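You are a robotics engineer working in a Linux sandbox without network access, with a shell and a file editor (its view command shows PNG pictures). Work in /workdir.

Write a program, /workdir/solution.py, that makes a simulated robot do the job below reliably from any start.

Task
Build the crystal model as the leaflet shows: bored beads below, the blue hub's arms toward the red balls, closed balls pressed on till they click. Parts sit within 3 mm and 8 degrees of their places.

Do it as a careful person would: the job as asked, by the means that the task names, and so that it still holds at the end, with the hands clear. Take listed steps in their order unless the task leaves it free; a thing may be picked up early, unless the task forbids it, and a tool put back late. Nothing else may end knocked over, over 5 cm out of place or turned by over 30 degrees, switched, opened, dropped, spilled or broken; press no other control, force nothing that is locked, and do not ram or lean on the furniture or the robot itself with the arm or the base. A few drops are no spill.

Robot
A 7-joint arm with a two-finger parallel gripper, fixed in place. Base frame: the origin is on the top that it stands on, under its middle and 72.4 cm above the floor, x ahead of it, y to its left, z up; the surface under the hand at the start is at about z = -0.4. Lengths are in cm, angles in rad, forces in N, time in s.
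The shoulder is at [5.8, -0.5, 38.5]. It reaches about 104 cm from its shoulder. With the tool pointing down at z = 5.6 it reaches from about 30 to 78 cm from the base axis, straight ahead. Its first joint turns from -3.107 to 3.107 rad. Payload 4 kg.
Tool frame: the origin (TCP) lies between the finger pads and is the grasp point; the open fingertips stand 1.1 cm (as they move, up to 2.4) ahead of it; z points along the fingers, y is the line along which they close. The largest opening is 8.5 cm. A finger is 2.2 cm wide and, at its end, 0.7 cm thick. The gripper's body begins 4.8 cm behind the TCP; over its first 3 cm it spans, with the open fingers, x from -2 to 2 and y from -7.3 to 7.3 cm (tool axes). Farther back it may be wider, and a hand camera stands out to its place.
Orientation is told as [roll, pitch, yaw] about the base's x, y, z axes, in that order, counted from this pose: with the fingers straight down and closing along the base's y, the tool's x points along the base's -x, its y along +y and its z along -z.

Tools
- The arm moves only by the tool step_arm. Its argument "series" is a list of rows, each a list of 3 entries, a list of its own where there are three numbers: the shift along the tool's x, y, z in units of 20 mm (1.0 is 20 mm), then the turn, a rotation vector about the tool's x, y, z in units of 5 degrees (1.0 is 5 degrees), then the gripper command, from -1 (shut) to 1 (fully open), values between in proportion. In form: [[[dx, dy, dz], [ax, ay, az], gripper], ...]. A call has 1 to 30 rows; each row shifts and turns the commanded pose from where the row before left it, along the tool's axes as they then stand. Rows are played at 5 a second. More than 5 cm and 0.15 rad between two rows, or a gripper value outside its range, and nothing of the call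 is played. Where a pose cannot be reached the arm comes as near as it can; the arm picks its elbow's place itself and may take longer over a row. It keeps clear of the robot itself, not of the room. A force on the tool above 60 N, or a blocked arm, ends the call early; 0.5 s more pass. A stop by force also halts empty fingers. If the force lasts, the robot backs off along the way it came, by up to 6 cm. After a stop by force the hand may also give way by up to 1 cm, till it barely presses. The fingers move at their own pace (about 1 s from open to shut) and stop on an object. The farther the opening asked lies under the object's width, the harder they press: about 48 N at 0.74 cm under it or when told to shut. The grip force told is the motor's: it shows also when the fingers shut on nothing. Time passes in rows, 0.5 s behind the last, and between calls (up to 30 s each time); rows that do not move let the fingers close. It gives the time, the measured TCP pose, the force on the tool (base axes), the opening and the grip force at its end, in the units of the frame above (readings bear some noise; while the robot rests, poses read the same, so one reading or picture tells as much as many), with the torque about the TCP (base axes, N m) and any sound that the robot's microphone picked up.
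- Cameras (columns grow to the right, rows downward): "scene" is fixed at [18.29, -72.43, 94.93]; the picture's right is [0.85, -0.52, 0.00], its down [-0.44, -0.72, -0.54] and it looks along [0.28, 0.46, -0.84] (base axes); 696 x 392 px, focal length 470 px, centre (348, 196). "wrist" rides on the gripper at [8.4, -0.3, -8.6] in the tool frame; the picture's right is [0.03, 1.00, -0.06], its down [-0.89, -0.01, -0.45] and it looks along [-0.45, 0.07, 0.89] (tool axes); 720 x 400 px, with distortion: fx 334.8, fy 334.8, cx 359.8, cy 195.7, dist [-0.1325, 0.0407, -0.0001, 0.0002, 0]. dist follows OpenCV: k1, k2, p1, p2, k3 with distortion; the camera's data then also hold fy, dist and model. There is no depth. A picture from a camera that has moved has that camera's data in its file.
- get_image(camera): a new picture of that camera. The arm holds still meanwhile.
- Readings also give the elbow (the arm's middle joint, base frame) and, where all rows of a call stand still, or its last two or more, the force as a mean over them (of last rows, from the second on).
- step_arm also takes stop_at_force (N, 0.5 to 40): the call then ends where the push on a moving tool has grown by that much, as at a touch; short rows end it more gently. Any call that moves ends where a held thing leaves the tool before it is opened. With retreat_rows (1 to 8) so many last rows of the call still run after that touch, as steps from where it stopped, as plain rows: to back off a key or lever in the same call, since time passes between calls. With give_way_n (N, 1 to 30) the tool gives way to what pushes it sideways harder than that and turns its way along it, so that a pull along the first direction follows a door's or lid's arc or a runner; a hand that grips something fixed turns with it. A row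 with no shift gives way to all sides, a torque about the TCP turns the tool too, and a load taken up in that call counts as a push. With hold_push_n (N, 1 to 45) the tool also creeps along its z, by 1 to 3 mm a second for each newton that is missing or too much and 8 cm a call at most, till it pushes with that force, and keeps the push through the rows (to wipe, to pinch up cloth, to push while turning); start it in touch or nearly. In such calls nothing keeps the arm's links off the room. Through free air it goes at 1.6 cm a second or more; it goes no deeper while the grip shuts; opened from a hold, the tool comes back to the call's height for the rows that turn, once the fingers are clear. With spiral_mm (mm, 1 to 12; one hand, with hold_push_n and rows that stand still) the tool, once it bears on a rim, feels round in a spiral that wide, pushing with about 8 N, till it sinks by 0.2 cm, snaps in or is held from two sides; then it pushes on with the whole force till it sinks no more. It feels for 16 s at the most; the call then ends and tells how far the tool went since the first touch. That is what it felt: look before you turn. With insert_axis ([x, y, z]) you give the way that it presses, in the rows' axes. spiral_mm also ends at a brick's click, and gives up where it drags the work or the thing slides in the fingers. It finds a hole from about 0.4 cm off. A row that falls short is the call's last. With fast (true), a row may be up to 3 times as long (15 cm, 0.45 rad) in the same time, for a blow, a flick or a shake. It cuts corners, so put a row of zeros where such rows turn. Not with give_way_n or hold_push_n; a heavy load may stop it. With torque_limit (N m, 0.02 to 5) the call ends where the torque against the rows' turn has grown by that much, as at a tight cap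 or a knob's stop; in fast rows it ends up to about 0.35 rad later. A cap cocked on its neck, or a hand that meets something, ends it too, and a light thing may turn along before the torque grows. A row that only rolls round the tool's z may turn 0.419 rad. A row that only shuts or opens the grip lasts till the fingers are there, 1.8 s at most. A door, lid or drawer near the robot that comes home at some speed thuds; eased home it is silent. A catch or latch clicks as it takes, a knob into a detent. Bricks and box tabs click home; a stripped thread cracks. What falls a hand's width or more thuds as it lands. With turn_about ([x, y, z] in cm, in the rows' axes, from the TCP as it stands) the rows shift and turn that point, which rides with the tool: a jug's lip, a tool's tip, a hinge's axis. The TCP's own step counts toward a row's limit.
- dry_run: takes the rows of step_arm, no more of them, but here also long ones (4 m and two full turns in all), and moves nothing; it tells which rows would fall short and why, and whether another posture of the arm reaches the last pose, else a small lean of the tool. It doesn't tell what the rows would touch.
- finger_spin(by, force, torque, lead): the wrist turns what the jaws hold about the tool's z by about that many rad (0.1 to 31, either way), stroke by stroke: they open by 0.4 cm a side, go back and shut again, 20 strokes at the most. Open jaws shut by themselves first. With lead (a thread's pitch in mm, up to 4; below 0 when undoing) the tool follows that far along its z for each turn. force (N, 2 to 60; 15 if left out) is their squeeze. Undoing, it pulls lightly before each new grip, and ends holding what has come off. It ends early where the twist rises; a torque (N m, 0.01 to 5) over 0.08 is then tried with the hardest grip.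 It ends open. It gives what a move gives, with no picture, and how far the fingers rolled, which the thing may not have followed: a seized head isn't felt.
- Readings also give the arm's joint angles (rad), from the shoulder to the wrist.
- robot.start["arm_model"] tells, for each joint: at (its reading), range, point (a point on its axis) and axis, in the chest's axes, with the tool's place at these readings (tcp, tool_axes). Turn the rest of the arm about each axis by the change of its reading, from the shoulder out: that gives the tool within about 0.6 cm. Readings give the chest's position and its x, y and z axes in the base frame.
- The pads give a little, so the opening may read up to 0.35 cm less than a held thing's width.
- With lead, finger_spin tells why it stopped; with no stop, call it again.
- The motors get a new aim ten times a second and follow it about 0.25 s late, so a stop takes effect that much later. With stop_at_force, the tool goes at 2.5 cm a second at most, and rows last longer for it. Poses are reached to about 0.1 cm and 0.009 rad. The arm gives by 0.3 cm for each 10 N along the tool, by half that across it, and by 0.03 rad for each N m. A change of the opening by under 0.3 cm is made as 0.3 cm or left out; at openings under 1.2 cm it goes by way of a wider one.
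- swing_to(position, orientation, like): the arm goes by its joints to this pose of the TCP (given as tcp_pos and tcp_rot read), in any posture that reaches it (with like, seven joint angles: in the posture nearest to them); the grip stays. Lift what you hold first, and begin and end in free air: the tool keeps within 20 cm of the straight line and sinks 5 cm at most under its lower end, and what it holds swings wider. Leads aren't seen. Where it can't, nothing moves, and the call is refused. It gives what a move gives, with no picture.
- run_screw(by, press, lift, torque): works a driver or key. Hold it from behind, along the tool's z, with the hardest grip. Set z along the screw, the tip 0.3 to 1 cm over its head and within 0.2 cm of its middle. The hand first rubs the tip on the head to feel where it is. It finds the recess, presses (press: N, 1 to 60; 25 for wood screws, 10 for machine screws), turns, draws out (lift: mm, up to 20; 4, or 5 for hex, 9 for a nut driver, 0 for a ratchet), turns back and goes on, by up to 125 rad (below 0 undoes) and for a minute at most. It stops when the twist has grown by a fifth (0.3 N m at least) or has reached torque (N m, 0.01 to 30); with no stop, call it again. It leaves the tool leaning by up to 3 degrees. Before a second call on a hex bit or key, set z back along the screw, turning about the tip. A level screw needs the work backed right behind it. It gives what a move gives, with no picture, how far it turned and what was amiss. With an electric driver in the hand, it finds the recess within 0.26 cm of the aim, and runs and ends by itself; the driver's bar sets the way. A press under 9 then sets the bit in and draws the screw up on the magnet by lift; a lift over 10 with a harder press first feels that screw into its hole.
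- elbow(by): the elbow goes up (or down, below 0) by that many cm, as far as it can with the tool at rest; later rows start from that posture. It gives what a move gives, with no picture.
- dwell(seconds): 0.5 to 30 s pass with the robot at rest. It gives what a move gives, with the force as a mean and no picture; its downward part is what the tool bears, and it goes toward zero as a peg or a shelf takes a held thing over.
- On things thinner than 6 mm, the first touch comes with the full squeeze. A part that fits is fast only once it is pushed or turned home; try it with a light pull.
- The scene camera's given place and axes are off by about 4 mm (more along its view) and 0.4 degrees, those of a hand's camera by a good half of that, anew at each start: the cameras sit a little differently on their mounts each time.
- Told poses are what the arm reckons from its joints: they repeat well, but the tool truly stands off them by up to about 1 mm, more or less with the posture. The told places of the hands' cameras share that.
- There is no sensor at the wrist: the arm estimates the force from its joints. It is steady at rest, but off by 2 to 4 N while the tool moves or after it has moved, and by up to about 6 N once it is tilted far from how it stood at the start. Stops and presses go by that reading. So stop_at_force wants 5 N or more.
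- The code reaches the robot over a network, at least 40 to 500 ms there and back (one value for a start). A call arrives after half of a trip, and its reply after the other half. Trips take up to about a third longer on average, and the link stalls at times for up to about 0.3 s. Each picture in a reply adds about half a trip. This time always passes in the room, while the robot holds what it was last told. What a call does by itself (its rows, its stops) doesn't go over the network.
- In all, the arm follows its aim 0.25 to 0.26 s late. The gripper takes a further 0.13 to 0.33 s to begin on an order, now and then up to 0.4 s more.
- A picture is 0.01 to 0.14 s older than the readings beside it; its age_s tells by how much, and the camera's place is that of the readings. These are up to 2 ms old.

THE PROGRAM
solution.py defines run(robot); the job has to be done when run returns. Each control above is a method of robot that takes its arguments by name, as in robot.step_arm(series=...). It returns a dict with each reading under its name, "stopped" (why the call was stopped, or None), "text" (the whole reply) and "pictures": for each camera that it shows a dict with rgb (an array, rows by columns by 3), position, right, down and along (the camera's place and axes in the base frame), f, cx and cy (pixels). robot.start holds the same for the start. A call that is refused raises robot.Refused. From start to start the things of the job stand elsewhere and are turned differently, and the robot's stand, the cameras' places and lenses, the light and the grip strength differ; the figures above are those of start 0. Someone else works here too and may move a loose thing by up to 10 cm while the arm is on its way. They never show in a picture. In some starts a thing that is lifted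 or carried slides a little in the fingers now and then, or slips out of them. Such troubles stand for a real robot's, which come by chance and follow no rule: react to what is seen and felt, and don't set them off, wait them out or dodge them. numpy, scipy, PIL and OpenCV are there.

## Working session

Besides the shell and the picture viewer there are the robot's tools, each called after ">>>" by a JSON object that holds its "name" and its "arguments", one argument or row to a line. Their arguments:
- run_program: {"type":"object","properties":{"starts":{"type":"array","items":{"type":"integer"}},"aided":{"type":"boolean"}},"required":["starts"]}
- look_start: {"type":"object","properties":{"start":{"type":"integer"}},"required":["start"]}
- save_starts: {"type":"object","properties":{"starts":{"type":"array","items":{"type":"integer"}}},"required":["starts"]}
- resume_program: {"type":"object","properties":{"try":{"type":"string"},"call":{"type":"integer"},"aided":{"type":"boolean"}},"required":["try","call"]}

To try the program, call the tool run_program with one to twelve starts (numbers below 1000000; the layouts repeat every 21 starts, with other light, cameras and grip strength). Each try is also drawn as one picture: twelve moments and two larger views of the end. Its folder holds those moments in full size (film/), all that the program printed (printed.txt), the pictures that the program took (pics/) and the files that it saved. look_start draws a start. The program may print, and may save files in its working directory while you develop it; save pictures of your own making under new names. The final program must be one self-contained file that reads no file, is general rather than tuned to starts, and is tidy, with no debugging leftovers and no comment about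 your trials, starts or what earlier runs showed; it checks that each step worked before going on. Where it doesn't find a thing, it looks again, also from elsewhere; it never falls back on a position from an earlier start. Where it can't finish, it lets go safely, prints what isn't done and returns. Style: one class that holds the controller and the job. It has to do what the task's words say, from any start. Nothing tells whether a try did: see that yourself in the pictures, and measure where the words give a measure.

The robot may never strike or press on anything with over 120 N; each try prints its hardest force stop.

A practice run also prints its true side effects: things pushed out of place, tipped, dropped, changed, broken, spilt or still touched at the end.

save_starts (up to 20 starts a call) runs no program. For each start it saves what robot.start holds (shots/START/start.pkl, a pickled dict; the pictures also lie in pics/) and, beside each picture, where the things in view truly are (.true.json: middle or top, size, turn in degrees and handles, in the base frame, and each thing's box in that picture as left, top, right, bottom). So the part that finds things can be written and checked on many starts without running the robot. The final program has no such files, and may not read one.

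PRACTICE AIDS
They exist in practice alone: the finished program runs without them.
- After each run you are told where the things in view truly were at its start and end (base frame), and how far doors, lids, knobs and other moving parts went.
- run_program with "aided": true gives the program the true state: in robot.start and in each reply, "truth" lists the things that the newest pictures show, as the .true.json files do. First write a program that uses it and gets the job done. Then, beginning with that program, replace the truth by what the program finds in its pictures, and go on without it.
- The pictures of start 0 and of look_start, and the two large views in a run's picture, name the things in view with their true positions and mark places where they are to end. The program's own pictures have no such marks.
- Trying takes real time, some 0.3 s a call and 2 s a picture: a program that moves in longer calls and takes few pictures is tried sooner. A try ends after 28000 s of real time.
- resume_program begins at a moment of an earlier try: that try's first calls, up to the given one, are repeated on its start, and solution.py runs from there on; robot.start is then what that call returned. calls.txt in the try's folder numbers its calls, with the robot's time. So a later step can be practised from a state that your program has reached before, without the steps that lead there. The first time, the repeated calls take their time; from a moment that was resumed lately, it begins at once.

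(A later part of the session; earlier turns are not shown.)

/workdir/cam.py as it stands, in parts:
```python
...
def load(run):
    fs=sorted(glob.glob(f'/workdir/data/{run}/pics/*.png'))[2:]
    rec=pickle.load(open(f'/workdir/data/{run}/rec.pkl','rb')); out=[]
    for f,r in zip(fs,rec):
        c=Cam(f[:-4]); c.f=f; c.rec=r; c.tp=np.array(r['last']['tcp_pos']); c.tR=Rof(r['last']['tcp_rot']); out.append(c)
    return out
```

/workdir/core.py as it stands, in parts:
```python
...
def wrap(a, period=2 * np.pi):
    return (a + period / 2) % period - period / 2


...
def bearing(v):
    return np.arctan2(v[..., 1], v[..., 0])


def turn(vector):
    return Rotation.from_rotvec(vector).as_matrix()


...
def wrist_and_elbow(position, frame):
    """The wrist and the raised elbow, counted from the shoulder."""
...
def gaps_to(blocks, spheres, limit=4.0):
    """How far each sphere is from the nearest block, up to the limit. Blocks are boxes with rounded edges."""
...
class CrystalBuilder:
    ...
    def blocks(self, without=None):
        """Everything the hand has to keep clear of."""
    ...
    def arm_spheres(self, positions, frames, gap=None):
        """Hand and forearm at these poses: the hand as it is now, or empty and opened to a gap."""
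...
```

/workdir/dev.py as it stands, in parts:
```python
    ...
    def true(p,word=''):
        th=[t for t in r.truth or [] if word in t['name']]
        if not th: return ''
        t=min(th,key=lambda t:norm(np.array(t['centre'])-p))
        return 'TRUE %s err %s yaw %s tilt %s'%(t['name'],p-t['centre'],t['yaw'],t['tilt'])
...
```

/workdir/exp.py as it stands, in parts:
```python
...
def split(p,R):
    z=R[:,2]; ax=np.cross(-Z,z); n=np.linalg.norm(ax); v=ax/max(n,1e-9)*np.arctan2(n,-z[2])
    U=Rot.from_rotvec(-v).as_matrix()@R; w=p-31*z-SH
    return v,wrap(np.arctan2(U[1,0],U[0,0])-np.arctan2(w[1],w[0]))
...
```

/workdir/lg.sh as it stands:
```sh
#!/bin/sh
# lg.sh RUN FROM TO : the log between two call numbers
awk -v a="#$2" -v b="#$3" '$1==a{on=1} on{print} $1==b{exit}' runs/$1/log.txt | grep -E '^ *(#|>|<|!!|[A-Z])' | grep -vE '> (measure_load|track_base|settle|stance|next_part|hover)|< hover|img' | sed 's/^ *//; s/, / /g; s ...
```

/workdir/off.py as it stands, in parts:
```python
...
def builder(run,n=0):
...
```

```bash
cd /workdir && sed -n 420,800p src/e_builder.py
```

```text
            poses = approach(position, frame)
            if self.travel(poses[2], poses[1::-1]):
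                break
        else:
            return False
        view = self.look()
        if part.seen_from is not view.position or norm(part.centre - planned) > 0.35:
            part.balked.append(frame)
            raise RuntimeError("a part is not where it was")
        if blank and part.hole is not None:
            raise RuntimeError("a part does not lie as it seemed to")
        (position, _), (low, _), (back, _) = approach(position + part.centre - planned, frame)
        self.grip(width + OPENING)
        if not (self.move(low, stop_at_force=9) and self.move(position, stop_at_force=9)):
            if norm(self.pose()[0] - position) > 0.3:
                part.balked.append(frame)
                self.move(back)
                raise RuntimeError("the fingers met something")
        self.grip(0.0)
        if abs(self.reading["finger_gap"] - width) > 0.5:
            self.grip(width + OPENING)
            self.move(back)
            raise RuntimeError("the fingers missed the part")
        position, frame = self.pose()
        self.forget(part)
        self.held = moved_part(part, (part.centre - position) @ frame * [1, 0, 1], frame.T @ part.frame)
        self.move(low)
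        self.move(back)
        return True

    def set_downs(self, part, centre, frame):
        """Yields tool poses, turned only about the vertical, that set a held part on a free spot."""
        def room(spots, height):
            return gaps_to(self.blocks(part), np.insert(spots + height * UP, 3, 0.0, axis=1), limit=height) / height

        spots = self.spots[room(self.spots, resting_height(part.colour) + 1.5) > 0.99]
        frames = np.tile(turn(np.radians(np.arange(0, 360, 20))[:, None] * UP) @ frame, (len(spots), 1, 1))
        spots = np.repeat(spots, 18, axis=0)
        positions = spots + resting_height(part.colour) * UP - frames @ centre
        costs = (np.abs(norm((spots - SHOULDER) * LEVEL, axis=1) - 48) / 22) ** 4
        costs += 0.03 * np.abs(spin_of(positions, frames))
        costs[~reachable(positions, frames, slack=-0.1) | (costs > 1)] = np.inf
        costs += norm(spots - self.aim[0], axis=1) / 150 - room(spots, 16.0) - 2 * room(spots, 5.0)
        gap = grip_width(part.colour) + OPENING
        for k in roomiest(costs, lambda k: self.gaps(positions[k] + 0.6 * UP, frames[k], gap, part), 0.5):
            _, low, back = approach(positions[k], frames[k])
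            if self.gaps(*straight_path(low, back, 1.0), gap, part).min() > 1:
                yield positions[k], frames[k]

    def put_down(self, frame):
        """Sets the held part on a free spot, with the tool leaning as this frame does."""
        held = self.held
        for position, frame in islice(self.set_downs(held, held.centre, frame), 12):
            poses = approach(position, frame)
            if self.travel(poses[2], poses[1::-1]):
                break
        else:
            raise RuntimeError("there is no room to set the part down")
        planned = held.centre
        self.measure_load(self.look())
        (position, _), (low, _), (back, _) = approach(position + frame @ (planned - held.centre), frame)
        self.move(low)
        self.move(position - 0.3 * UP, stride=0.15, stop_at_force=5)
        position, frame = self.pose()
        self.held = None
        self.parts.append(moved_part(held, position + frame @ held.centre, frame @ held.frame))
        self.grip(grip_width(held.colour) + OPENING)
        self.move(low)
        self.move(back)
        self.look()

    def restage(self, part):
        """Moves a part to a free spot within easy reach, turned toward upright; tells whether it could."""
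        if next(self.grasps(part, ALL_GRASPS), None) is None:
            return False
        needed = shortest_turn(part.frame[:, 2], UP)
        tilts = [0.0] + [tilt for tilt in STEADY_TILTS if tilt < norm(needed) - 0.3 and part.colour != "blue"]
        for tilt in dict.fromkeys(tilts + [norm(needed)]):
            then = turn(needed - tilt * unit(needed))
            grasps = (grasp for grasp in islice(self.grasps(part, ALL_GRASPS, then), 30) if next(
                self.set_downs(part, (part.centre - grasp[0]) @ grasp[1], then @ grasp[1]), None))
            if self.pick(part, grasps):
                self.held.rolled |= bool(norm(needed) > 0)
                self.put_down(then @ self.pose()[1])
                return True
        return False

    def make_room(self, part):
        """Moves away a neighbour of a part that no grasp reaches."""
        self.inspect(part)
        for other in sorted(self.parts, key=lambda p: norm(p.centre - part.centre))[1:4]:
            if norm(other.centre - part.centre) < 16:
                self.inspect(other)
                other.frame = self.stance(other, "hub" if other.colour == "blue" else "bead")
                if self.restage(other):
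                    return

    def next_part(self, colour, kind):
        """The loose part that is most likely to be of this kind."""
        def cost(part):
            if kind == "bead":
                unfit = 8 + 90 * part.examined if part.hole is None else 4 * (angle(part.hole, UP) > 0.25)
            else:
                unfit = 4 * (part.hole is not None)
            return (unfit + 5 * part.doubts + part.failures + (len(part.sightings) < 2)
                    + norm(part.centre - self.base[:3]) / 100)

        parts = [part for part in self.parts if part.colour == colour]
        if min(map(cost, parts), default=99) > (4 if len(parts) < self.wanted(colour) else 90):
            self.search(colour)
        part = min((part for part in self.parts if part.colour == colour), key=cost, default=None)
        if part is None or cost(part) > 90:
            for part in self.parts:
                part.examined = False
            raise RuntimeError(f"no {colour} {kind} was found")
        return part

    def stance(self, part, kind):
        """The part's frame; its z has to point up for the part to go on a rod."""
        if kind == "hub":
            frame = fit_hub(part.views, part.centre)
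            return fit_hub(part.views, part.centre, upright=True) if frame[2, 2] > 0.95 else frame
        if part.hole is not None:
            if kind == "bead":
                bore = part.hole * np.copysign(1, part.hole[2])
                return turn(shortest_turn(UP, bore) * (angle(bore, UP) > 0.25))
            part.doubts = 0
            return turn(shortest_turn(UP, -part.hole))
        if part.frame[2, 2] < 0.93:
            return part.frame
        if part.doubts:
            # It didn't go on and shows no hole, so the hole is askew underneath: roll it over to see.
            return turn(1.75 * heading(bearing(part.centre - SHOULDER) + 2.4 * part.failures))
        return np.eye(3)

    def fetch(self, colour, kind, frames):
        """Ends with an upright part of this kind in the fingers, held with one of these tool frames."""
        part = None
        for _ in range(20):
            part = part or self.next_part(colour, kind)
            if not well_seen(part):
                self.inspect(part)
            unsure = kind == "bead" or kind == "ball" and (part.doubts or part.rolled)
            if unsure and part.hole is None and not part.examined:
                self.inspect(part, for_hole=True)
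            if kind == "bead" and part.hole is None:
                part = None
                continue
            part.failures += 1
            part.frame = self.stance(part, kind)
            if part.frame[2, 2] > 0.999 and self.pick(part, self.grasps(part, frames)):
                return
            if not self.restage(part):
                self.make_room(part)
                raise RuntimeError(f"no grasp reaches a {colour} {kind}")
            part = None
        raise RuntimeError(f"no {colour} {kind} could be stood upright")

    # ------------------------------------------------------------ building

    def perches(self, place, frames, offset, openings):
        """Yields tool poses, roomiest first, with a point of the tool high over a place and then at it."""
        positions = place - frames @ offset
        top = (self.base[2] + HIGH + 3 + (resting_height(self.held.colour) if self.held else 2) - place[2]) * UP
        costs = 0.03 * np.abs(spin_of(positions, frames) - spin_of(*self.aim)) + 8 * angle(frames[..., 2], -UP)
        costs[~(reachable(positions, frames) & reachable(positions + top, frames))] = np.inf

        def room(k):
            return np.min([self.gaps(positions[k] + z * UP, frames[k], gap)
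                           for z, gap in product((0, 0.5, 2, 4, 6), openings)], axis=0)

        for k in roomiest(costs, room, 0.15):
            yield (positions[k] + top, frames[k]), (positions[k], frames[k])

    def hover(self, *perch):
        """Brings the hand high over a place between the rods; gives its frame and a picture from there."""
        for high, low in islice(self.perches(*perch), 12):
            if self.held:
                self.carry_low(high)
            if self.travel(high, [low]):
                view = self.look()
                self.track_base([view])
                return high[1], view
        raise RuntimeError("the hand does not fit over the rod")

    def settle(self, position, frame, offset):
        """Moves till the point at this offset from the TCP stands just where it should."""
        for _ in range(4):
            self.move(position, frame)
            actual, facing = self.pose()
            if norm((actual - position + (facing - frame) @ offset)[:2]) < 0.05:
                return

    def thread(self, kind, rod, height):
        """Slides the held part down its rod, feeling about for the hole if need be."""
        held, width = self.held, grip_width(self.held.colour)
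        if kind == "bead":
            height = TIP[rod] - held.centre[2] - THROAT
        yaws = self.base[3] + np.radians(np.arange(0, 360, 90 if kind == "hub" else 3))
        frame, view = self.hover(self.place_of(rod, height), turn(yaws[:, None] * UP) @ held.frame.T,
                                 held.centre, (width, width + RELEASE))
        self.measure_load(view)
        if kind == "hub":
            position, facing = self.pose()
            frame = turn(-np.clip(self.hub_error(view, position + facing @ held.centre), -0.1, 0.1) * UP) @ frame
        touch, ahead = TIP[rod] + resting_height(held.colour), unit(frame[:, 0] * LEVEL)
        for nudge in np.array([0 * ahead, 0 * ahead, ahead, -ahead, frame[:, 1], -frame[:, 1]]) * 0.2:
            foot = self.place_of(rod, 0) + nudge - frame @ held.centre
            self.settle(foot + (touch + 0.5) * UP, frame, held.centre)
            self.move(foot + (touch - 1.1) * UP, frame, stride=0.2, stop_at_force=6)
            felt = self.load_height()
            self.measure_load(self.picture())
            if self.clicked or max(felt, self.load_height()) < touch - 0.7:
                foot = foot * LEVEL + (self.base[2] - frame[2] @ held.centre) * UP
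                any(self.move(foot + height * UP, frame, stop_at_force=7) for _ in range(1 if kind == "ball" else 3))
                return
            self.move(self.aim[0] + (touch + 1 - self.load_height()) * UP)
            self.measure_load(self.picture())
        held.doubts += 1
        raise RuntimeError(f"a {held.colour} {kind} does not go on its rod")

    def load_height(self):
        position, frame = self.pose()
        return position[2] + frame[2] @ self.held.centre - self.base[2]

    def press(self):
        """Pushes straight down, harder and harder, till the ball clicks or the fingers slide; then eases off."""
        (start, frame), level = self.aim, self.pose()[0][2]
        for _ in range(10):
            force = np.array(self.reading["ft_force"], float)
            if self.clicked or force[2] > 51 or self.pose()[0][2] < level - 0.55:
                break
            goal = self.aim[0] + 0.02 * force * LEVEL - min(0.3, (55 - force[2]) / 35) * UP
            if not self.move(goal):
                break
            # The arm gives under the load, so its readings don't tell where it aims.
            self.aim = goal, frame
        self.move(start)

    def press_with_fingertips(self, colour, rod, height):
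        """Clicks home a ball that sits loosely on its rod."""
        frames = tool_frames(YAWS[::2], LEANS, [0])
        frame, _ = self.hover(self.place_of(rod, height + RADIUS[colour] + 0.8), frames, SHUT_TIPS, (0.0,))
        self.grip(0.0)
        top = self.place_of(rod, height + RADIUS[colour]) - frame @ SHUT_TIPS
        self.settle(top + UP, frame, SHUT_TIPS)
        self.move(top - 0.2 * UP, stride=0.2, stop_at_force=6)
        self.press()
        self.rise()
        if not self.clicked:
            raise RuntimeError(f"a {colour} ball does not click")

    def hub_error(self, view, centre):
        """By how much the hub's arms point past the red balls."""
        return wrap(bearing(fit_hub([view], centre, upright=True)[:, 0]) - self.base[3], np.pi / 2)

    def true_up_hub(self):
        """Turns the hub by its sleeve till its arms point at the side rods."""
        for _ in range(4):
            view = self.view_of_seated("blue", CENTRE, MIDDLE)
            if view is None:
                raise RuntimeError("the hub does not show in its place")
            error = self.hub_error(view, self.place_of(CENTRE, MIDDLE))
            if abs(error) < np.radians(3.5):
                return
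            yaws = self.base[3] + error + SLEEVE_FLAT + np.arange(8) * np.pi / 4
            opening, offset = grip_width("blue") + OPENING, GRIP_DEPTH * UP
            frame, _ = self.hover(self.place_of(CENTRE, MIDDLE + SLEEVE_GRIP), turn(yaws[:, None] * UP) @ TOOL_DOWN,
                                  offset, (opening,))
            position = self.place_of(CENTRE, MIDDLE + SLEEVE_GRIP) - frame @ offset
            self.grip(opening)
            self.settle(position + 4 * UP, frame, offset)
            if self.move(position, stop_at_force=7):
                self.grip(grip_width("blue") - 0.2)
                self.move(position, turn(-error * UP) @ frame)
                self.grip(opening)
            self.rise()

    def view_of_seated(self, colour, rod, height):
        """A picture that shows this part in its place, from here or from another side; or None."""
        place = self.place_of(rod, height)
        view = self.view or self.look()
        for turned in (0.4, -0.4, 2.0, -2.0, 2.75):
            if view and shows_seated(view, colour, place):
                return view
            view = self.look_at(place, self.base[3] + np.arctan2(rod[1], rod[0]) + turned, 0.7, 24)
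        return view if view and shows_seated(view, colour, place) else None

    def put_on(self, colour, kind, rod, height):
        """Fetches one part and leaves it on its rod."""
        lowest = {"bead": TIP[rod] - GRIP_DEPTH - THROAT, "hub": height + SLEEVE_GRIP, "ball": height}[kind]
        leans, opening = LEANS[:3] if rod in SIDES else LEANS, grip_width(colour) + RELEASE
        fitting = [lean for lean in leans if any(self.perches(
            self.place_of(rod, lowest), tool_frames(range(0, 360, 4), [lean], [0]), GRIP_DEPTH * UP, [opening]))]
        self.fetch(colour, kind, tool_frames(YAWS, fitting or leans, [0]))
        self.clicked = False
        self.thread(kind, rod, height)
        if kind == "ball":
            self.press()
        self.held = None
        self.grip(opening)
        self.rise()

    def recover(self):
        """After a failed step: backs out of a tight spot and sets down what is held."""
        if self.arrival and self.route(self.arrival) is None:
            self.move(*self.arrival, stop_at_force=9)
        if self.held:
            self.put_down(self.aim[1])

    def persist(self, step, *arguments):
        """Tries a step till it works, and passes its trouble on if it keeps failing. Setbacks shift the views."""
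        for left in reversed(range(TRIES)):
            try:
                self.recover()
                return step(*arguments)
            except (RuntimeError, self.robot.Refused):
                self.setbacks += 1
                if not left:
                    raise

    def add(self, colour, kind, rod, height):
        """Puts a part in its place and sees that it is there; one that slipped may have landed there, too."""
        try:
            self.put_on(colour, kind, rod, height)
        except RuntimeError:
            if self.held or norm((self.aim[0] - self.place_of(rod, 0)) * LEVEL) > 3:
                raise
        self.built.append((colour, rod, height))
        if not self.persist(self.view_of_seated, colour, rod, height):
            self.built.pop()
            raise RuntimeError(f"a {colour} {kind} did not stay in its place")

    def faults(self):
        """Looks the finished model over and lists what is amiss."""
        faults = []
        for colour, kind, rod, height in PLACES:
            view = self.view_of_seated(colour, rod, height)
            if view is None:
                faults.append(f"the {colour} {kind} on the rod at {rod} does not show in its place")
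            elif kind == "hub" and abs(self.hub_error(view, self.place_of(rod, height))) > np.radians(8):
                faults.append("the hub's arms do not point at the red balls")
        return faults

    def build(self):
        try:
            self.persist(self.survey)
            for colour, kind, rod, height in PLACES:
                if (rod, height) in ((SIDES[0], MIDDLE), (CENTRE, HIGH)):
                    self.persist(self.true_up_hub)
                self.persist(self.add, colour, kind, rod, height)
                if kind == "ball" and not self.clicked:
                    self.persist(self.press_with_fingertips, colour, rod, height)
            self.look_at(self.place_of(CENTRE, MIDDLE), bearing(-self.base[:3]), 0.5, 32)
            faults = self.persist(self.faults)
        except (RuntimeError, self.robot.Refused) as trouble:
            faults = [str(trouble)] + [f"no {colour} {kind} on the rod at {rod}"
                                       for colour, kind, rod, _ in PLACES[len(self.built):]]
        self.withdraw()
        print("Not done: " + "; ".join(faults) if faults else "The model is built.")

    def withdraw(self):
        """Sets down what is still held and leaves the hand open, high above the table."""
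        with suppress(RuntimeError, self.robot.Refused):
            self.persist(self.recover)
            if self.travel((self.aim[0] * LEVEL + max(self.aim[0][2], self.table + 30) * UP, self.aim[1])):
                self.grip(FULL_GAP)


def run(robot):
    CrystalBuilder(robot).build()
```

```bash
cd /workdir && cat dev.py off.py ds.py; cat t22.py; grep -n leant runs/*/log.txt | cut -c1-400
```

```text
"""Development wrapper: logs every call and, when aided, compares with the truth."""
import sys, time, traceback, pickle, builtins, os
import numpy as np
from numpy.linalg import norm
import core as K
np.set_printoptions(precision=2,suppress=True,linewidth=220)
STD=['stopped','text','clock','tcp_pos','tcp_rot','ft_force','wrist_torque','finger_gap','grasp_force','joint angles','elbow',"joints allow a turn about the tool's z of",'chest position','chest axes','truth','pictures','mean force']
def main(robot,job=None):
    LOG=open('log.txt','w'); depth=[0]; REC=open('rec.pkl','wb'); stack=[]
    def log(*a): print('  '*depth[0],*a,file=LOG,flush=True)
    class R:
        start=robot.start; Refused=robot.Refused; truth=robot.start.get('truth'); n=0
        def step_arm(s,series,**kw):
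            o=robot.step_arm(series=series,**kw); s.n+=1
            log('#%d'%s.n,'t%.0f'%o['clock'],len(series),o['tcp_pos'],o['tcp_rot'],'F',o['ft_force'],'g',o['finger_gap'],o['grasp_force'],'q',np.round(o['joint angles'],1) if len(series)>4 and not kw else '',('STOP '+o['stopped'][:110]) if o['stopped'] else '',{k:v for k,v in o.items() if k not in STD} or '')
            return o
        def dry_run(s,series):
            o=robot.dry_run(series=series); s.n+=1
            if 'row' in str(o.get('would fall short')) or s.n<4: log('#%d DRY'%s.n,len(series),{k:v for k,v in o.items() if k not in STD},o['text'][:200])
            return o
        def get_image(s,camera):
            o=robot.get_image(camera=camera); s.n+=1; s.truth=o.get('truth'); log('#%d img'%s.n,camera)
            pickle.dump(dict(n=s.n,cam=camera,reading={k:v for k,v in b.reading.items() if k not in('pictures','truth')},truth=s.truth,held=b.held and (b.held.colour,b.held.centre,b.held.frame),built=list(b.built),mount=b.mount,base=b.base,table=b.table,gains={k:np.median(v,axis=0) for k,v in b.gains.items()},camera=b.camera,stack=list(stack)),REC); REC.flush()
            return o
        def __getattr__(s,name):
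            def f(**kw):
                s.n+=1; o=getattr(robot,name)(**kw); log('#%d'%s.n,name,kw,o.get('tcp_pos'),o.get('joint angles'),o.get('stopped')); return o
            return f
    r=R()
    def true(p,word=''):
        th=[t for t in r.truth or [] if word in t['name']]
        if not th: return ''
        t=min(th,key=lambda t:norm(np.array(t['centre'])-p))
        return 'TRUE %s err %s yaw %s tilt %s'%(t['name'],p-t['centre'],t['yaw'],t['tilt'])
    def show(a):
        if isinstance(a,K.Record):
            if hasattr(a,'sightings'): return '<%s %s n%d hole %s d%d f%d>'%(a.colour,a.centre,len(a.sightings),None if a.hole is None else round(np.degrees(K.angle(a.hole,K.UP))),a.doubts,a.failures)
            return 'view'
        if isinstance(a,np.ndarray): return str(a) if a.size<8 else 'z'+str(a[:,2]) if a.shape==(3,3) else 'arr'
        if isinstance(a,tuple): return '('+','.join(show(x) for x in a)+')'
        if isinstance(a,float): return '%.2f'%a
        return str(a) if isinstance(a,(str,int,tuple,bool,np.bool_,type(None))) else type(a).__name__
    def after(s,name):
        if name=='survey':
            log('mount',s.mount.round(3).tolist(),'table %.2f'%s.table,'base',s.base,'leaflet',s.leaflet,'boards',s.boards,'spots',len(s.spots))
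            for p in s.parts: log(show(p))
        if name=='calibrate_camera': log('mount',s.mount[:3],np.degrees(s.mount[3:6]),'%.2f table %.2f'%(s.mount[6],s.table))
        if name=='track_base': log('BASE',s.base[:3],'%.2f'%np.degrees(s.base[3]),true(s.base[:3]+7.2*K.UP,'base'))
        if name in('measure_load','pick') and s.held:
            p,f=s.pose(); log('LOAD',s.held.centre,'lean %.0f'%np.degrees(K.angle(f[:,2],-K.UP)),true(p+f@s.held.centre,s.held.colour))
        if name=='hub_error': log('HUB',[(t['yaw'],t['tilt']) for t in r.truth or [] if 'hub' in t['name'] or 'base' in t['name']])
        if name=='settle' and s.held:
            p,f=s.pose(); log('AT',p+f@s.held.centre,true(p+f@s.held.centre,s.held.colour))
        if name=='put_down': log('PUT',show(s.parts[-1]),true(s.parts[-1].centre,s.parts[-1].colour))
        if name=='add': c,rod,h=s.built[-1]; log('ADDED',s.built[-1],true(s.place_of(rod,h),c),'cpu %.0f'%time.process_time())
    class B(K.CrystalBuilder): pass
    QUIET='carry_low list_parts wanted __init__ pose rows follow move grip route place_of blocks gaps in_line_of_sight picture look loose_sightings notice has_gone sweep agreed_balls check_load grasps set_downs release_height scene_spots build travel recover arm_spheres forget load_height persist rise put_on'.split()
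    def wrap(name,f):
        def g(s,*a,**kw):
            log('>',name,*[show(x) for x in a+tuple(kw.values())]); depth[0]+=1; stack.append(name)
            try: o=f(s,*a,**kw)
            except RuntimeError as e: log('!!',e); raise
            finally: depth[0]-=1; stack.pop()
            if o is not None and name!='look_at' or o is None and name=='look_at': log('<',name,show(o))
            after(s,name); return o
        return g
    for name,f in vars(K.CrystalBuilder).items():
        if callable(f) and name not in QUIET and not getattr(f,'__code__').co_flags&32: setattr(B,name,wrap(name,f))
    fb=K.fit_base
    def fit_base(*a,**kw):
        o=fb(*a,**kw); log('fit_base d',o[0][:3]-a[1][:3],'%.2f'%np.degrees(o[0][3]-a[1][3]),'share %.2f'%o[1]); return o
    K.fit_base=fit_base
    K.print=lambda *a:(log('PRINT',*a),builtins.print(str(a[0])[:90]))
    b=B(r)
    try: job(b,log,true) if job else b.build()
    except Exception: log(traceback.format_exc()); print(traceback.format_exc()[-160:])
    log('CLOCK',b.reading['clock'])
    log('END built',len(b.built),'cpu %.0f'%time.process_time())
"""A builder rebuilt offline from a run's log, with the parts at their true places at a given call."""
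from ds import *
import re
from numpy import array
def builder(run,n=0):
    R=recs('runs/'+run); line=[l for l in open('runs/%s/log.txt'%run) if 'leaflet' in l and 'boards' in l][-1]
    b=K.CrystalBuilder.__new__(K.CrystalBuilder)
    r=next(r for r in R if r.n>=n and 'survey' not in r.stack and r.truth)
    b.leaflet=eval(re.search('leaflet (.*) boards',line)[1]); b.boards=eval(re.search('boards (.*) spots',line)[1])
    b.table,b.base,b.built,b.held,b.camera,b.reading,b.aim,b.gap,b.setbacks=r.table,r.base,r.built,None,r.camera,r.reading,(r.p,r.R),8.5,0
    loose=lambda r:[t for t in r.truth if t['name'].split()[0] in K.RADIUS and -3<t['centre'][2]<6 and norm((t['centre']-b.base[:3])[:2])>8]
    b.parts=[K.new_part(t['name'].split()[0],np.array(t['centre']),False) for t in loose(r)]
    places=np.array([t['centre'] for t in loose(next(r for r in R if r.truth and r.cam=='wrist'))])
    b.places=places; b.spots,b.walls=K.spots_among([*places,K.SHOULDER],b.table),K.walls_round(places)
    return b
import core as K, numpy as np, pickle, glob, json, cv2
from numpy.linalg import norm
from scipy.spatial.transform import Rotation as Rot
np.set_printoptions(precision=2,suppress=True,linewidth=200)
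def recs(run):
    f=open(run+'/rec.pkl','rb'); out=[]
    while True:
        try: out.append(K.Record(**pickle.load(f)))
        except EOFError: break
    fs=sorted(glob.glob(run+'/pics/*.png'),key=lambda p:int(p.split('/')[-1].split('_')[0]))[2:]
    for r,p in zip(out,fs):
        r.file=p; r.run=run; r.p=np.array(r.reading['tcp_pos']); r.R=Rot.from_euler('xyz',r.reading['tcp_rot']).as_matrix()@K.TOOL_DOWN
    return out[:len(fs)]
def view(r,mount=None):
    d=json.load(open(r.file[:-4]+'.json')); d['rgb']=cv2.imread(r.file)[:,:,::-1]
    v=K.make_view(d,r.gains[r.cam])
    if r.cam=='wrist':
        K.correct_mount(v,r.mount if mount is None else mount); K.hide(v,K.carried(K.hand_spheres(r.reading['finger_gap'],r.camera),r.p,r.R))
    return v
def true(r,p,word=''):
    return min((t for t in r.truth if word in t['name']),key=lambda t:norm(p-t['centre']))
def sheet(ims,cols,name='v/m.png'):
    h,w=ims[0].shape[:2]; rows=-(-len(ims)//cols); S=np.zeros((rows*h,cols*w,3),np.uint8)
    for k,i in enumerate(ims): S[k//cols*h:k//cols*h+i.shape[0],k%cols*w:k%cols*w+i.shape[1]]=i
    cv2.imwrite(name,S[:,:,::-1])
def outline(v,c,R,n=40):
    d=c-v.position; L=norm(d); return K.project(v,c+K.circle(d/L,n)*R*L/np.sqrt(L*L-R*R))
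from off import *
b=builder('030_start412',443)
R=recs('runs/030_start412')
print(b.aim[0],b.reading['elbow'],'model elbow',K.SHOULDER+K.wrist_and_elbow(*b.aim)[1],'wrist',K.SHOULDER+K.wrist_and_elbow(*b.aim)[0])
print(b.leaflet,b.walls)
print([t for t in next(r for r in R if r.truth and any('leaf' in t['name'] for t in r.truth)).truth if 'leaf' in t['name']])
S=b.arm_spheres(*b.aim)
for k,bl in enumerate(b.blocks()):
    g=K.gaps_to([bl],S,limit=9.0)
    if g.min()<6: print(k,bl[0],bl[2],'%.1f'%g.min(),S[g.argmin()])
runs/023_start110/log.txt:1163:         #652 t914 3 [32.32, -16.25, 8.18] [0.279, -0.803, -2.48] F [0.8, 0.2, 2.9] g 3.36 40.8 q   {'the forearm leant on something, up to 21 N': ''}
runs/027_start315/log.txt:440:         #262 t432 9 [60.84, -16.62, 2.22] [0.065, 0.803, 1.045] F [0.5, 0.5, -0.9] g 3.12 50.3 q   {'the forearm leant on something, up to 9 N': ''}
runs/027_start315/log.txt:441:         #263 t434 1 [60.83, -16.57, 2.04] [0.073, 0.799, 1.052] F [-0.6, 0.2, 0.0] g 4.8 0.1 q   {'the forearm leant on something, up to 7 N': ''}
runs/027_start315/log.txt:442:         #264 t435 1 [60.67, -16.58, 3.2] [0.077, 0.799, 1.054] F [-0.4, 0.2, 0.2] g 4.8 0.0 q   {'the forearm leant on something, up to 5 N': ''}
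runs/030_start412/log.txt:784:         #442 t596 12 [34.72, -5.46, 11.64] [-0.976, -0.45, -0.119] F [1.0, -4.0, -0.5] g 8.53 0.1 q [1.  1.1 0.3 2.2 0.9 0.7 1.1]  {'the forearm leant on something, up to 43 N': '', 'hardest press of base, trunk or arm so far': '42 N'}
runs/030_start412/log.txt:789:       #445 t598 2 [34.67, -5.57, 11.8] [-0.979, -0.447, -0.117] F [0.2, -4.3, -4.9] g 8.53 0.1 q  STOP stopped in row 2: the arm was blocked (forearm on something outside); the commanded pose is now the measured o {'the forearm leant on something, up to 65 N': '', 'hardest press of base, trunk or arm so far': '63 N', 'stops so far': 1, 'stopped in row 2': 'the arm wa
runs/030_start412/log.txt:800:       #447 t600 1 [34.61, -5.58, 14.74] [-0.979, -0.447, -0.117] F [1.5, -2.6, -1.7] g 8.53 0.1 q   {'the forearm leant on something, up to 11 N': '', 'hardest press of base, trunk or arm so far': '63 N', 'stops so far': 1}
```

```bash
cd /workdir && sh lg.sh 023_start110 645 656 200; echo; sh lg.sh 027_start315 255 266 200; echo; sh lg.sh 030_start412 436 449 220; ls runs/023_start110 runs/027_start315; grep -h "leaflet" runs/023_start110/log.txt runs/027_start315/log.txt runs/030_start412/log.txt | cut -c1-500
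```

```text
#645 t904 1 [32.52 -16.08 8.1] [0.279 -0.801 -2.475] F [-1.1 -0.5 3.9] g 8.53 0.0 q   
#647 t906 1 [32.52 -16.08 8.11] [0.279 -0.799 -2.473] F [-1.2 -0.6 4.0] g 4.81 0.1 q   
#648 t909 2 [30.6 -19.22 4.78] [0.278 -0.801 -2.473] F [1.2 0.6 3.1] g 4.81 0.1 q   
#649 t910 1 [30.59 -19.23 3.76] [0.279 -0.801 -2.475] F [-0.5 0.2 4.2] g 4.81 0.1 q   
#650 t912 1 [30.6 -19.24 3.75] [0.279 -0.801 -2.475] F [-0.3 0.1 4.7] g 3.36 41.0 q   
#651 t913 1 [30.61 -19.26 4.77] [0.279 -0.799 -2.475] F [-0.6 -0.3 2.4] g 3.36 40.7 q   
#652 t914 3 [32.32 -16.25 8.18] [0.279 -0.803 -2.48] F [0.8 0.2 2.9] g 3.36 40.8 q   {'the forearm leant on something up to 21 N': ''}
< pick True
LOAD [0.09 0.   1.82] lean 48 TRUE green ball err [1.68 3.02 4.6 ] yaw 116.0 tilt 122
> put_down z[ 0.72  0.58 -0.39]
#653 elbow {'by': 5.586489148601544} [32.54 -16.02 8.16] [0.255 1.035 0.215 2.049 0.723 0.749 -0.014] None
#655 t918 3 [32.47 -16.05 14.61] [0.277 -0.801 -2.473] F [-0.3 -0.6 2.4] g 3.36 40.7 q   
#656 t924 22 [31.68 -40.35 14.54] [-0.145 1.177 -2.276] F [0.4 0.0 -0.2] g 3.36 41.1 q [-1.6  1.5 -0.7  0.9 -0.1  1.7  2.2]  

#255 t419 3 [64.57 -14.04 7.24] [-0.004 -0.698 -2.095] F [-0.3 0.1 -1.2] g 3.12 50.5 q   
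< pick True
LOAD [0.14 0.   1.62] lean 40 TRUE green bead err [1.4  2.76 4.81] yaw 148.0 tilt 90
> put_down z[ 0.42  0.59 -0.69]
#257 t420 1 [64.66 -13.94 9.77] [-0.002 -0.698 -2.096] F [0.4 0.8 -0.7] g 3.12 50.9 q   
#258 t426 24 [62.81 -13.6 9.59] [0.078 0.805 1.056] F [1.0 0.6 0.2] g 3.12 50.9 q [ 0.3  1.5  1.1  0.6 -0.4  1.7 -1.9]  
#259 t427 1 [62.85 -13.63 6.7] [0.068 0.805 1.049] F [-0.2 -0.6 -0.2] g 3.12 50.9 q   
LOAD [0.09 0.03 1.58] lean 46 TRUE green bead err [ 0.03  0.1  -0.03] yaw -56.0 tilt 176
#261 t429 3 [60.66 -16.63 3.16] [0.07 0.805 1.051] F [-0.5 1.8 -0.4] g 3.12 50.7 q   
#262 t432 9 [60.84 -16.62 2.22] [0.065 0.803 1.045] F [0.5 0.5 -0.9] g 3.12 50.3 q   {'the forearm leant on something up to 9 N': ''}
#263 t434 1 [60.83 -16.57 2.04] [0.073 0.799 1.052] F [-0.6 0.2 0.0] g 4.8 0.1 q   {'the forearm leant on something up to 7 N': ''}
#264 t435 1 [60.67 -16.58 3.2] [0.077 0.799 1.054] F [-0.4 0.2 0.2] g 4.8 0.0 q   {'the forearm leant on something up to 5 N': ''}
#265 t436 3 [62.8 -13.56 6.83] [0.073 0.801 1.052] F [0.0 0.1 0.6] g 4.8 0.1 q   

> look_at [ 42.48 -24.82   1.12] -3.00 1.25 21
#438 t585 11 [36.41 -30.72 8.71] [0.367 -0.777 0.197] F [-0.3 0.6 0.8] g 8.53 0.1 q [-1.1  1.1  0.4  1.7 -1.2  1.3 -0.6]  
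> look_at [ 42.49 -24.82   1.13] 1.80 1.25 21
#441 t593 30 [25.07 -9.35 10.72] [-0.227 -0.592 -1.956] F [-0.5 -0.8 0.7] g 8.53 0.1 q [0.4 0.8 0.4 2.3 0.3 0.5 0.8]  
#442 t596 12 [34.72 -5.46 11.64] [-0.976 -0.45 -0.119] F [1.0 -4.0 -0.5] g 8.53 0.1 q [1.  1.1 0.3 2.2 0.9 0.7 1.1]  {'the forearm leant on something up to 43 N': '' 'hardest press of base trunk or arm so far': '42 N'}
< stance z[0. 0. 1.]
> pick <red [ 42.49 -24.82   1.14] n7 hole None d0 f3> generator
#445 t598 2 [34.67 -5.57 11.8] [-0.979 -0.447 -0.117] F [0.2 -4.3 -4.9] g 8.53 0.1 q  STOP row 2: the arm was blocked (forearm on something outside); the commanded pose is now the measured o {'the forearm leant on someth
!! the arm was stopped on its way
!! the arm was stopped on its way
!! the arm was stopped on its way
> add red ball (0,0) 14.40
> fetch red ball arr
< next_part <red [ 42.49 -24.82   1.14] n7 hole None d0 f3>
< stance z[0. 0. 1.]
> pick <red [ 42.49 -24.82   1.14] n7 hole None d0 f4> generator
#447 t600 1 [34.61 -5.58 14.74] [-0.979 -0.447 -0.117] F [1.5 -2.6 -1.7] g 8.53 0.1 q   {'the forearm leant on something up to 11 N': '' 'hardest press of base trunk or arm so far': '63 N' 'stops so far': 1}
#448 t606 24 [42.37 -24.86 14.78] [0.005 0.0 2.747] F [-1.0 -1.4 0.5] g 8.53 0.0 q [-0.3  0.7  0.4  1.9 -0.4  0.6  0.6]  {'hardest press of base trunk or arm so far': '63 N' 'stops so far': 1}
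#449 t608 3 [42.41 -25.06 8.59] [0.005 0.0 2.747] F [0.0 -1.7 0.4] g 8.53 0.1 q   {'hardest press of base trunk or arm so far': '63 N' 'stops so far': 1}
runs/023_start110:
calls.txt
film
film.png
log.txt
pics
printed.txt
rec.pkl
solution.py

runs/027_start315:
calls.txt
film
film.png
log.txt
pics
printed.txt
rec.pkl
solution.py
 mount [-0.037, 0.178, -0.007, -0.003, -0.001, 0.001, -0.091] table -0.38 base [ 45.74 -23.3   -0.3    1.42] leaflet (array([60.24, -4.03, -0.38,  6.2 ]), np.float64(23.349375941541986)) boards [array([ 71.02, -29.52,  -0.38,   3.03]), array([ 21.35, -21.25,  -0.38,   3.01])] spots 236
 mount [0.288, 0.086, -0.01, 0.002, -0.006, 0.001, -0.212] table -0.31 base [ 48.59 -30.7   -0.31   1.43] leaflet (array([58.75, -3.72, -0.32,  0.09]), np.float64(24.07519979366418)) boards [array([ 76.87, -27.99,  -0.31,   3.09]), array([ 17.66, -23.1 ,  -0.31,   2.99])] spots 252
 mount [0.148, -0.206, 0.21, -0.002, -0.005, -0.0, -0.139] table -0.25 base [ 52.8  -17.    -0.25   0.66] leaflet (array([68.91, 11.51, -0.24,  0.14]), np.float64(22.675175284085004)) boards [array([ 25.2 , -16.63,  -0.25,   0.24]), array([77.54, -0.51, -0.25,  0.16])] spots 332
```

```bash
cd /workdir && python3 -c "
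import pickle,json
s=pickle.load(open('shots/13/start.pkl','rb'))
print(s.keys()); print(s['arm_model'])
import glob
t=json.load(open(glob.glob('shots/13/pics/*scene*.true.json')[0]))
for x in (t if isinstance(t,list) else t['things']):
    if x['name'].split()[0] not in ('red','green','blue'): print(x)
"
```

```text
dict_keys(['stopped', 'text', 'clock', 'tcp_pos', 'tcp_rot', 'ft_force', 'wrist_torque', 'finger_gap', 'grasp_force', 'joint angles', 'elbow', 'chest position', 'chest axes', 'pictures', 'arm_model'])
{'at': [0.72466, 0.35919, -0.1398, 1.73695, 0.05568, 1.05034, 2.25462], 'range': [[-3.05433, 3.05433], [-2.19911, 2.19911], [-3.05433, 3.05433], [0.03491, 2.53073], [-3.05433, 3.05433], [-2.04204, 2.04204], [-3.05433, 3.05433]], 'point': [[6.0, 0.0, -12.83], [6.36, -0.4, 0.0], [12.32, 4.02, 19.7], [17.37, 9.34, 39.42], [28.36, 23.73, 29.07], [34.17, 30.85, 23.8], [34.13, 30.85, 7.05]], 'axis': [[0.0, 0.0, 1.0], [-0.6629, 0.7487, 0.0], [-0.2632, -0.2331, -0.9362], [-0.7541, 0.655, 0.049], [-0.55, -0.6704, 0.4981], [-0.7729, 0.6346, 0.0007], [0.0012, 0.0003, 1.0]], 'slides': [False, False, False, False, False, False, False], 'tcp': [34.12, 30.85, -7.15], 'tool_axes': [[-1.0, 0.0036, 0.0012], [0.0036, 1.0, -0.0004], [-0.0012, -0.0003, -1.0]]}
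{'name': 'crystal model base', 'centre': [52.8, -17.0, 7.0], 'size': [17.0, 17.0, 14.4], 'yaw': -52.0, 'tilt': 0, 'foot_top_z': [-0.2, 14.2], 'box': [347, 161, 409, 233]}
```

```bash
cd /workdir && grep -h DRY runs/030_start412/log.txt runs/030_start40[01]/log.txt | head -4 | cut -c1-600
cat > t22.py <<'E'
from off import *
import sys
M=pickle.load(open('shots/13/start.pkl','rb'))['arm_model']
def fk(q):
    P=np.array(M['point']+[M['tcp']],float); A=np.array(M['axis'],float)
    for i in range(7):
        R=K.turn(A[i]/norm(A[i])*(q[i]-M['at'][i])); P[i+1:]=(P[i+1:]-P[i])@R.T+P[i]; A[i+1:]=A[i+1:]@R.T
    return P+[0,0,38.5]
if __name__=='__main__':
  for run,n in (('023_start110',646),('027_start315',260),('030_start412',443)):
    b=builder(run,n)
    w,e=K.wrist_and_elbow(*b.aim)
    print(run,b.aim[0],'elbow',b.reading['elbow'],'model elbow',K.SHOULDER+e,'wrist',K.SHOULDER+w, b.reading['joint angles'])
    P=fk(b.reading['joint angles']); print(P[3:])
    print('walls',[(w_[:2],d) for w_,d in b.walls])
    way=b.walls[2][0]; print('toward back',P[3:]@way)
    foot,hw=b.leaflet; print('in leaflet frame',(P[3:]-foot[:3])@K.turn(foot[3]*K.UP))
    print('robot in leaflet frame',(-foot[:3])@K.turn(foot[3]*K.UP))
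    S=b.arm_spheres(*b.aim)
    for k,bl in enumerate(b.blocks()):
        g=K.gaps_to([bl],S[-9:],limit=9.0)
        if g.min()<6: print(k,bl[0],bl[2],'%.1f'%g.min(),S[-9:][g.argmin()])
E
python3 t22.py
```

```text
         #517 DRY 6 {'would fall short': 'row 5, 6 (row 5: joint 6, 7 at its end (1 is at the shoulder); short by 1.6 cm and 0.175 rad; another posture of the arm reaches the last pose)'} would fall short: row 5, 6 (row 5: joint 6, 7 at its end (1 is at the shoulder); short by 1.6 cm and 0.175 rad; another posture of the arm reaches the last pose)
         #530 DRY 7 {'would fall short': 'row 6, 7 (row 6: joint 6, 7 at its end (1 is at the shoulder); short by 1.2 cm and 0.471 rad; another posture of the arm reaches the last pose)'} would fall short: row 6, 7 (row 6: joint 6, 7 at its end (1 is at the shoulder); short by 1.2 cm and 0.471 rad; another posture of the arm reaches the last pose)
         #532 DRY 8 {'would fall short': 'row 7, 8 (row 7: joint 6, 7 at its end (1 is at the shoulder); short by 3.4 cm and 0.681 rad; another posture of the arm reaches the last pose)'} would fall short: row 7, 8 (row 7: joint 6, 7 at its end (1 is at the shoulder); short by 3.4 cm and 0.681 rad; another posture of the arm reaches the last pose)
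         #534 DRY 8 {'would fall short': 'row 6, 7, 8 (row 6: joint 6, 7 at its end (1 is at the shoulder); short by 0.4 cm and 0.157 rad; another posture of the arm reaches the last pose)'} would fall short: row 6, 7, 8 (row 6: joint 6, 7 at its end (1 is at the shoulder); short by 0.4 cm and 0.157 rad; another posture of the arm reaches the last pose)
023_start110 [ 32.52 -16.08   8.1 ] elbow [38.7, 20.9, 54.7] model elbow [41.91  3.64 60.17] wrist [44.06  3.86 28.84] [0.586, 1.166, 0.691, 2.061, 0.054, 0.578, 0.648]
[[ 38.73  20.91  54.7 ]
 [ 42.22   9.73  37.44]
 [ 44.06   3.83  28.84]
 [ 37.81  -6.93  17.63]
 [ 32.52 -16.07   8.13]]
walls [(array([ 1. , -0.1]), np.float64(109.2762048711073)), (array([-1. ,  0.1]), 12), (array([0.1, 1. ]), 22)]
toward back [ 24.63  13.86   8.16  -3.17 -12.78]
in leaflet frame [[-23.51  23.07  55.08]
 [-19.1   12.22  37.82]
 [-16.78   6.48  29.22]
 [-22.11  -4.76  18.01]
 [-26.62 -14.31   8.51]]
robot in leaflet frame [-60.37  -0.99   0.38]
30 [61.49 10.93  8.61] [23.35 15.    9.  ] 1.7 [44.06  3.86 28.84  5.5 ]
027_start315 [ 62.85 -13.63   6.7 ] elbow [46.49, 11.4, 37.6] model elbow [47.83  2.79 42.32] wrist [75.79  4.65 28.14] [0.293, 1.58, 1.058, 0.592, -0.401, 1.634, -1.972]
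[[ 46.52  11.33  37.56]
 [ 65.87   6.9   31.15]
 [ 75.75   4.53  28.16]
 [ 68.72  -5.32  16.57]
 [ 62.77 -13.67   6.75]]
walls [(array([1.  , 0.01]), np.float64(114.23818471823165)), (array([-1.  , -0.01]), 12), (array([-0.01,  1.  ]), 22)]
toward back [ 11.05   6.52   4.08  -5.72 -14.04]
in leaflet frame [[-10.82  16.08  37.88]
 [  8.05   9.94  31.47]
 [ 17.67   6.68  28.48]
 [  9.79  -2.49  16.89]
 [  3.11 -10.28   7.07]]
robot in leaflet frame [-58.18   8.99   0.32]
30 [57.4  11.23  8.67] [24.08 15.    9.  ] 1.1 [75.79  4.65 28.14  5.5 ]
030_start412 [34.72 -5.46 11.64] elbow [28.2, 30.51, 57.11] model elbow [34.15 24.28 58.26] wrist [30.27 20.93 27.28] [0.958, 1.107, 0.323, 2.232, 0.929, 0.707, 1.084]
[[28.16 30.53 57.14]
 [29.43 24.29 37.28]
 [30.27 20.91 27.28]
 [32.68  6.65 18.83]
 [34.75 -5.43 11.66]]
walls [(array([0.94, 0.35]), np.float64(94.08221450572611)), (array([-0.94, -0.35]), np.float64(17.95489988298566)), (array([-0.35,  0.94]), 22)]
toward back [ 18.63  12.35   8.89  -5.31 -17.34]
in leaflet frame [[-37.7   24.52  57.38]
 [-37.31  18.16  37.52]
 [-36.95  14.7   27.52]
 [-36.55   0.24  19.07]
 [-36.19 -12.01  11.9 ]]
robot in leaflet frame [-69.84  -1.78   0.24]
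11 [-25.4   67.37 100.  ] [ 50. 200. 100.] 5.8 [34.15 24.28 58.26  5.5 ]
```

```bash
cd /workdir && sed -n 435,447p runs/030_start412/calls.txt | cut -c1-260; cat > t23.py <<'E'
from t22 import *
out=[]
for d in sorted(glob.glob('runs/02[3-7]_*')+glob.glob('runs/030_*')):
    run=d.split('/')[1]
    try: b=builder(run,0)
    except Exception as e: continue
    f=open(d+'/rec.pkl','rb'); R=[]
    while True:
        try: R.append(pickle.load(f))
        except EOFError: break
    if not b.leaflet: continue
    foot,hw=b.leaflet
    yaws=[foot[3]]+[x[3] for x in b.boards]
    sy=K.bearing(b.walls[0][0]); rel=[K.wrap(y-sy,np.pi) for y in yaws]
    way=K.turn(np.mean(rel)*K.UP)@b.walls[2][0]
    frame=K.turn(foot[3]*K.UP)@K.turn([K.LEAFLET_SLOPE,0,0]); half=np.array([hw,15,9.]); bl=(foot[:3]+frame@(half*[0,1,-1]),frame,half,0.)
    dev=[];wl=[];lf=[]
    for r in R:
        rd=r['reading']; p=np.array(rd['tcp_pos']); Rm=Rot.from_euler('xyz',rd['tcp_rot']).as_matrix()@K.TOOL_DOWN
        w,e=K.wrist_and_elbow(p,Rm); E=np.array(rd['elbow'])
        dev.append(norm(E-K.SHOULDER-e)); pts=np.linspace(w+K.SHOULDER,E,8)
        wl.append((pts@way).max()); lf.append(K.gaps_to([bl],np.insert(pts,3,0,axis=1),limit=30.).min())
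    st=int(run.split('start')[1])
    print(run[:4],st%21,'rel',np.round(rel,2),'leaflet foot %.0f'%(foot[:3]@way),'dev',np.percentile(dev,[50,90,100]).round(0),'wall start %.0f max %.0f'%(wl[0],max(wl[2:])),'leaflet %.1f'%min(lf))
E
python3 t23.py | sort -k2 -n | cut -c1-150
```

```text
435 581.6 s step_arm
436 581.8 s get_image
437 582.4 s dry_run
438 585.3 s step_arm
439 585.6 s get_image
440 586.1 s dry_run
441 592.9 s step_arm
442 596.1 s step_arm
443 596.4 s get_image
444 596.9 s dry_run
445 598.0 s step_arm
446 598.7 s dry_run
447 599.8 s step_arm
027_ 0 rel [ 0.08 -0.06 -0.16] leaflet foot -2 dev [ 3.  9. 14.] wall start -9 max 13 leaflet 6.6
024_ 1 rel [-0.11  0.04  0.12] leaflet foot -2 dev [ 3.  8. 16.] wall start 5 max 1 leaflet 28.6
027_ 1 rel [-0.13  0.04  0.12] leaflet foot -2 dev [ 2.  6. 16.] wall start -21 max 1 leaflet 28.3
030_ 1 rel [-0.09  0.08  0.15] leaflet foot -2 dev [ 4. 10. 28.] wall start -15 max 16 leaflet 26.9
027_ 2 rel [ 0.04 -0.12 -0.16] leaflet foot -6 dev [ 4.  9. 20.] wall start -10 max 2 leaflet 18.4
030_ 2 rel [ 0.04 -0.16 -0.12] leaflet foot -6 dev [ 4. 14. 22.] wall start -15 max 15 leaflet 11.5
024_ 3 rel [ 0.05 -0.02 -0.2 ] leaflet foot -8 dev [ 3. 11. 18.] wall start -3 max -3 leaflet 10.8
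025_ 3 rel [ 0.05 -0.02 -0.2 ] leaflet foot -8 dev [ 2.  7. 12.] wall start -3 max -3 leaflet 18.1
027_ 3 rel [ 0.06 -0.02 -0.21] leaflet foot -8 dev [ 4. 10. 14.] wall start -28 max -2 leaflet 16.8
024_ 4 rel [ 0.02 -0.07 -0.06] leaflet foot -5 dev [ 7. 12. 26.] wall start -12 max 1 leaflet 23.4
027_ 4 rel [ 0.04 -0.08 -0.06] leaflet foot -7 dev [ 4. 13. 21.] wall start -13 max 2 leaflet 8.3
030_ 4 rel [ 0.04 -0.08 -0.06] leaflet foot -7 dev [ 4. 11. 17.] wall start -19 max 4 leaflet 8.3
023_ 5 rel [ 0.02 -0.01 -0.03] leaflet foot 3 dev [ 5. 11. 22.] wall start 11 max 25 leaflet 8.0
030_ 5 rel [ 0.02 -0.01 -0.03] leaflet foot 2 dev [ 2.  8. 19.] wall start -13 max 14 leaflet 7.8
024_ 6 rel [-0.05 -0.11 -0.13] leaflet foot -1 dev [ 5. 12. 15.] wall start -11 max 3 leaflet 11.1
026_ 6 rel [-0.06 -0.12 -0.14] leaflet foot -0 dev [ 3. 12. 18.] wall start -15 max 7 leaflet 10.0
030_ 6 rel [-0.01 -0.12 -0.13] leaflet foot -1 dev [ 5.  9. 21.] wall start -11 max 2 leaflet 16.9
023_ 7 rel [0.21 0.28 0.01] leaflet foot -10 dev [ 2.  7. 16.] wall start -19 max -4 leaflet 29.2
026_ 7 rel [ 0.18  0.25 -0.01] leaflet foot -10 dev [ 2.  9. 25.] wall start -29 max -5 leaflet 21.6
030_ 7 rel [ 0.18  0.25 -0.02] leaflet foot -10 dev [ 8. 20. 43.] wall start -20 max -2 leaflet 16.6
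026_ 8 rel [ 0.09 -0.08 -0.05] leaflet foot -11 dev [ 4.  8. 25.] wall start -19 max -2 leaflet 16.4
030_ 8 rel [ 0.1  -0.07 -0.05] leaflet foot -11 dev [ 4. 12. 19.] wall start -16 max 3 leaflet 14.8
024_ 9 rel [-0.02  0.09  0.03] leaflet foot 5 dev [ 4.  8. 16.] wall start -10 max 15 leaflet 9.0
026_ 9 rel [-0.06  0.03  0.09] leaflet foot 6 dev [ 3. 10. 21.] wall start -5 max 14 leaflet 11.1
030_ 9 rel [-0.06  0.03  0.09] leaflet foot 6 dev [ 3.  9. 20.] wall start -10 max 13 leaflet 9.7
024_ 10 rel [0.14 0.11 0.01] leaflet foot -4 dev [ 4.  7. 13.] wall start 14 max 1 leaflet 15.0
026_ 10 rel [0.16 0.11 0.01] leaflet foot -4 dev [ 6.  9. 15.] wall start 14 max 1 leaflet 17.7
030_ 10 rel [0.16 0.11 0.01] leaflet foot -4 dev [ 3.  9. 18.] wall start -14 max 5 leaflet 26.2
026_ 11 rel [-0.26 -0.31 -0.07] leaflet foot 3 dev [ 5. 12. 19.] wall start -6 max 15 leaflet 13.7
030_ 11 rel [-0.28 -0.31 -0.07] leaflet foot 3 dev [ 3. 10. 18.] wall start 14 max 7 leaflet 13.8
026_ 12 rel [-0.44 -0.2  -0.05] leaflet foot 9 dev [ 5.  8. 13.] wall start -10 max 8 leaflet 23.1
024_ 13 rel [-0.22 -0.13 -0.2 ] leaflet foot -1 dev [ 2.  8. 16.] wall start 0 max 5 leaflet 11.4
026_ 13 rel [-0.2  -0.13 -0.2 ] leaflet foot -1 dev [ 3.  8. 21.] wall start -19 max 17 leaflet 15.6
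030_ 13 rel [-0.22 -0.12 -0.2 ] leaflet foot -1 dev [ 2.  9. 19.] wall start -8 max 25 leaflet 12.2
024_ 14 rel [-0.09 -0.17  0.05] leaflet foot -9 dev [ 5. 11. 23.] wall start -17 max 13 leaflet 10.8
027_ 14 rel [-0.07 -0.17  0.05] leaflet foot -9 dev [ 6. 15. 23.] wall start -8 max 13 leaflet 11.5
027_ 15 rel [ 0.16  0.05 -0.06] leaflet foot -11 dev [ 4.  7. 12.] wall start -14 max -1 leaflet 23.0
027_ 16 rel [-0.06  0.   -0.11] leaflet foot -6 dev [ 1.  5. 14.] wall start -16 max 7 leaflet 20.3
027_ 17 rel [-0.14  0.   -0.04] leaflet foot -7 dev [ 3.  8. 14.] wall start -2 max -0 leaflet 16.8
027_ 18 rel [ 0.17  0.29 -0.07] leaflet foot -10 dev [ 4. 14. 57.] wall start -21 max 15 leaflet 12.5
027_ 19 rel [ 0.13 -0.18 -0.26] leaflet foot 2 dev [ 2.  9. 19.] wall start -14 max 6 leaflet 19.6
027_ 20 rel [-0.31 -0.05 -0.04] leaflet foot 2 dev [ 3.  9. 18.] wall start -3 max 8 leaflet 14.1
```

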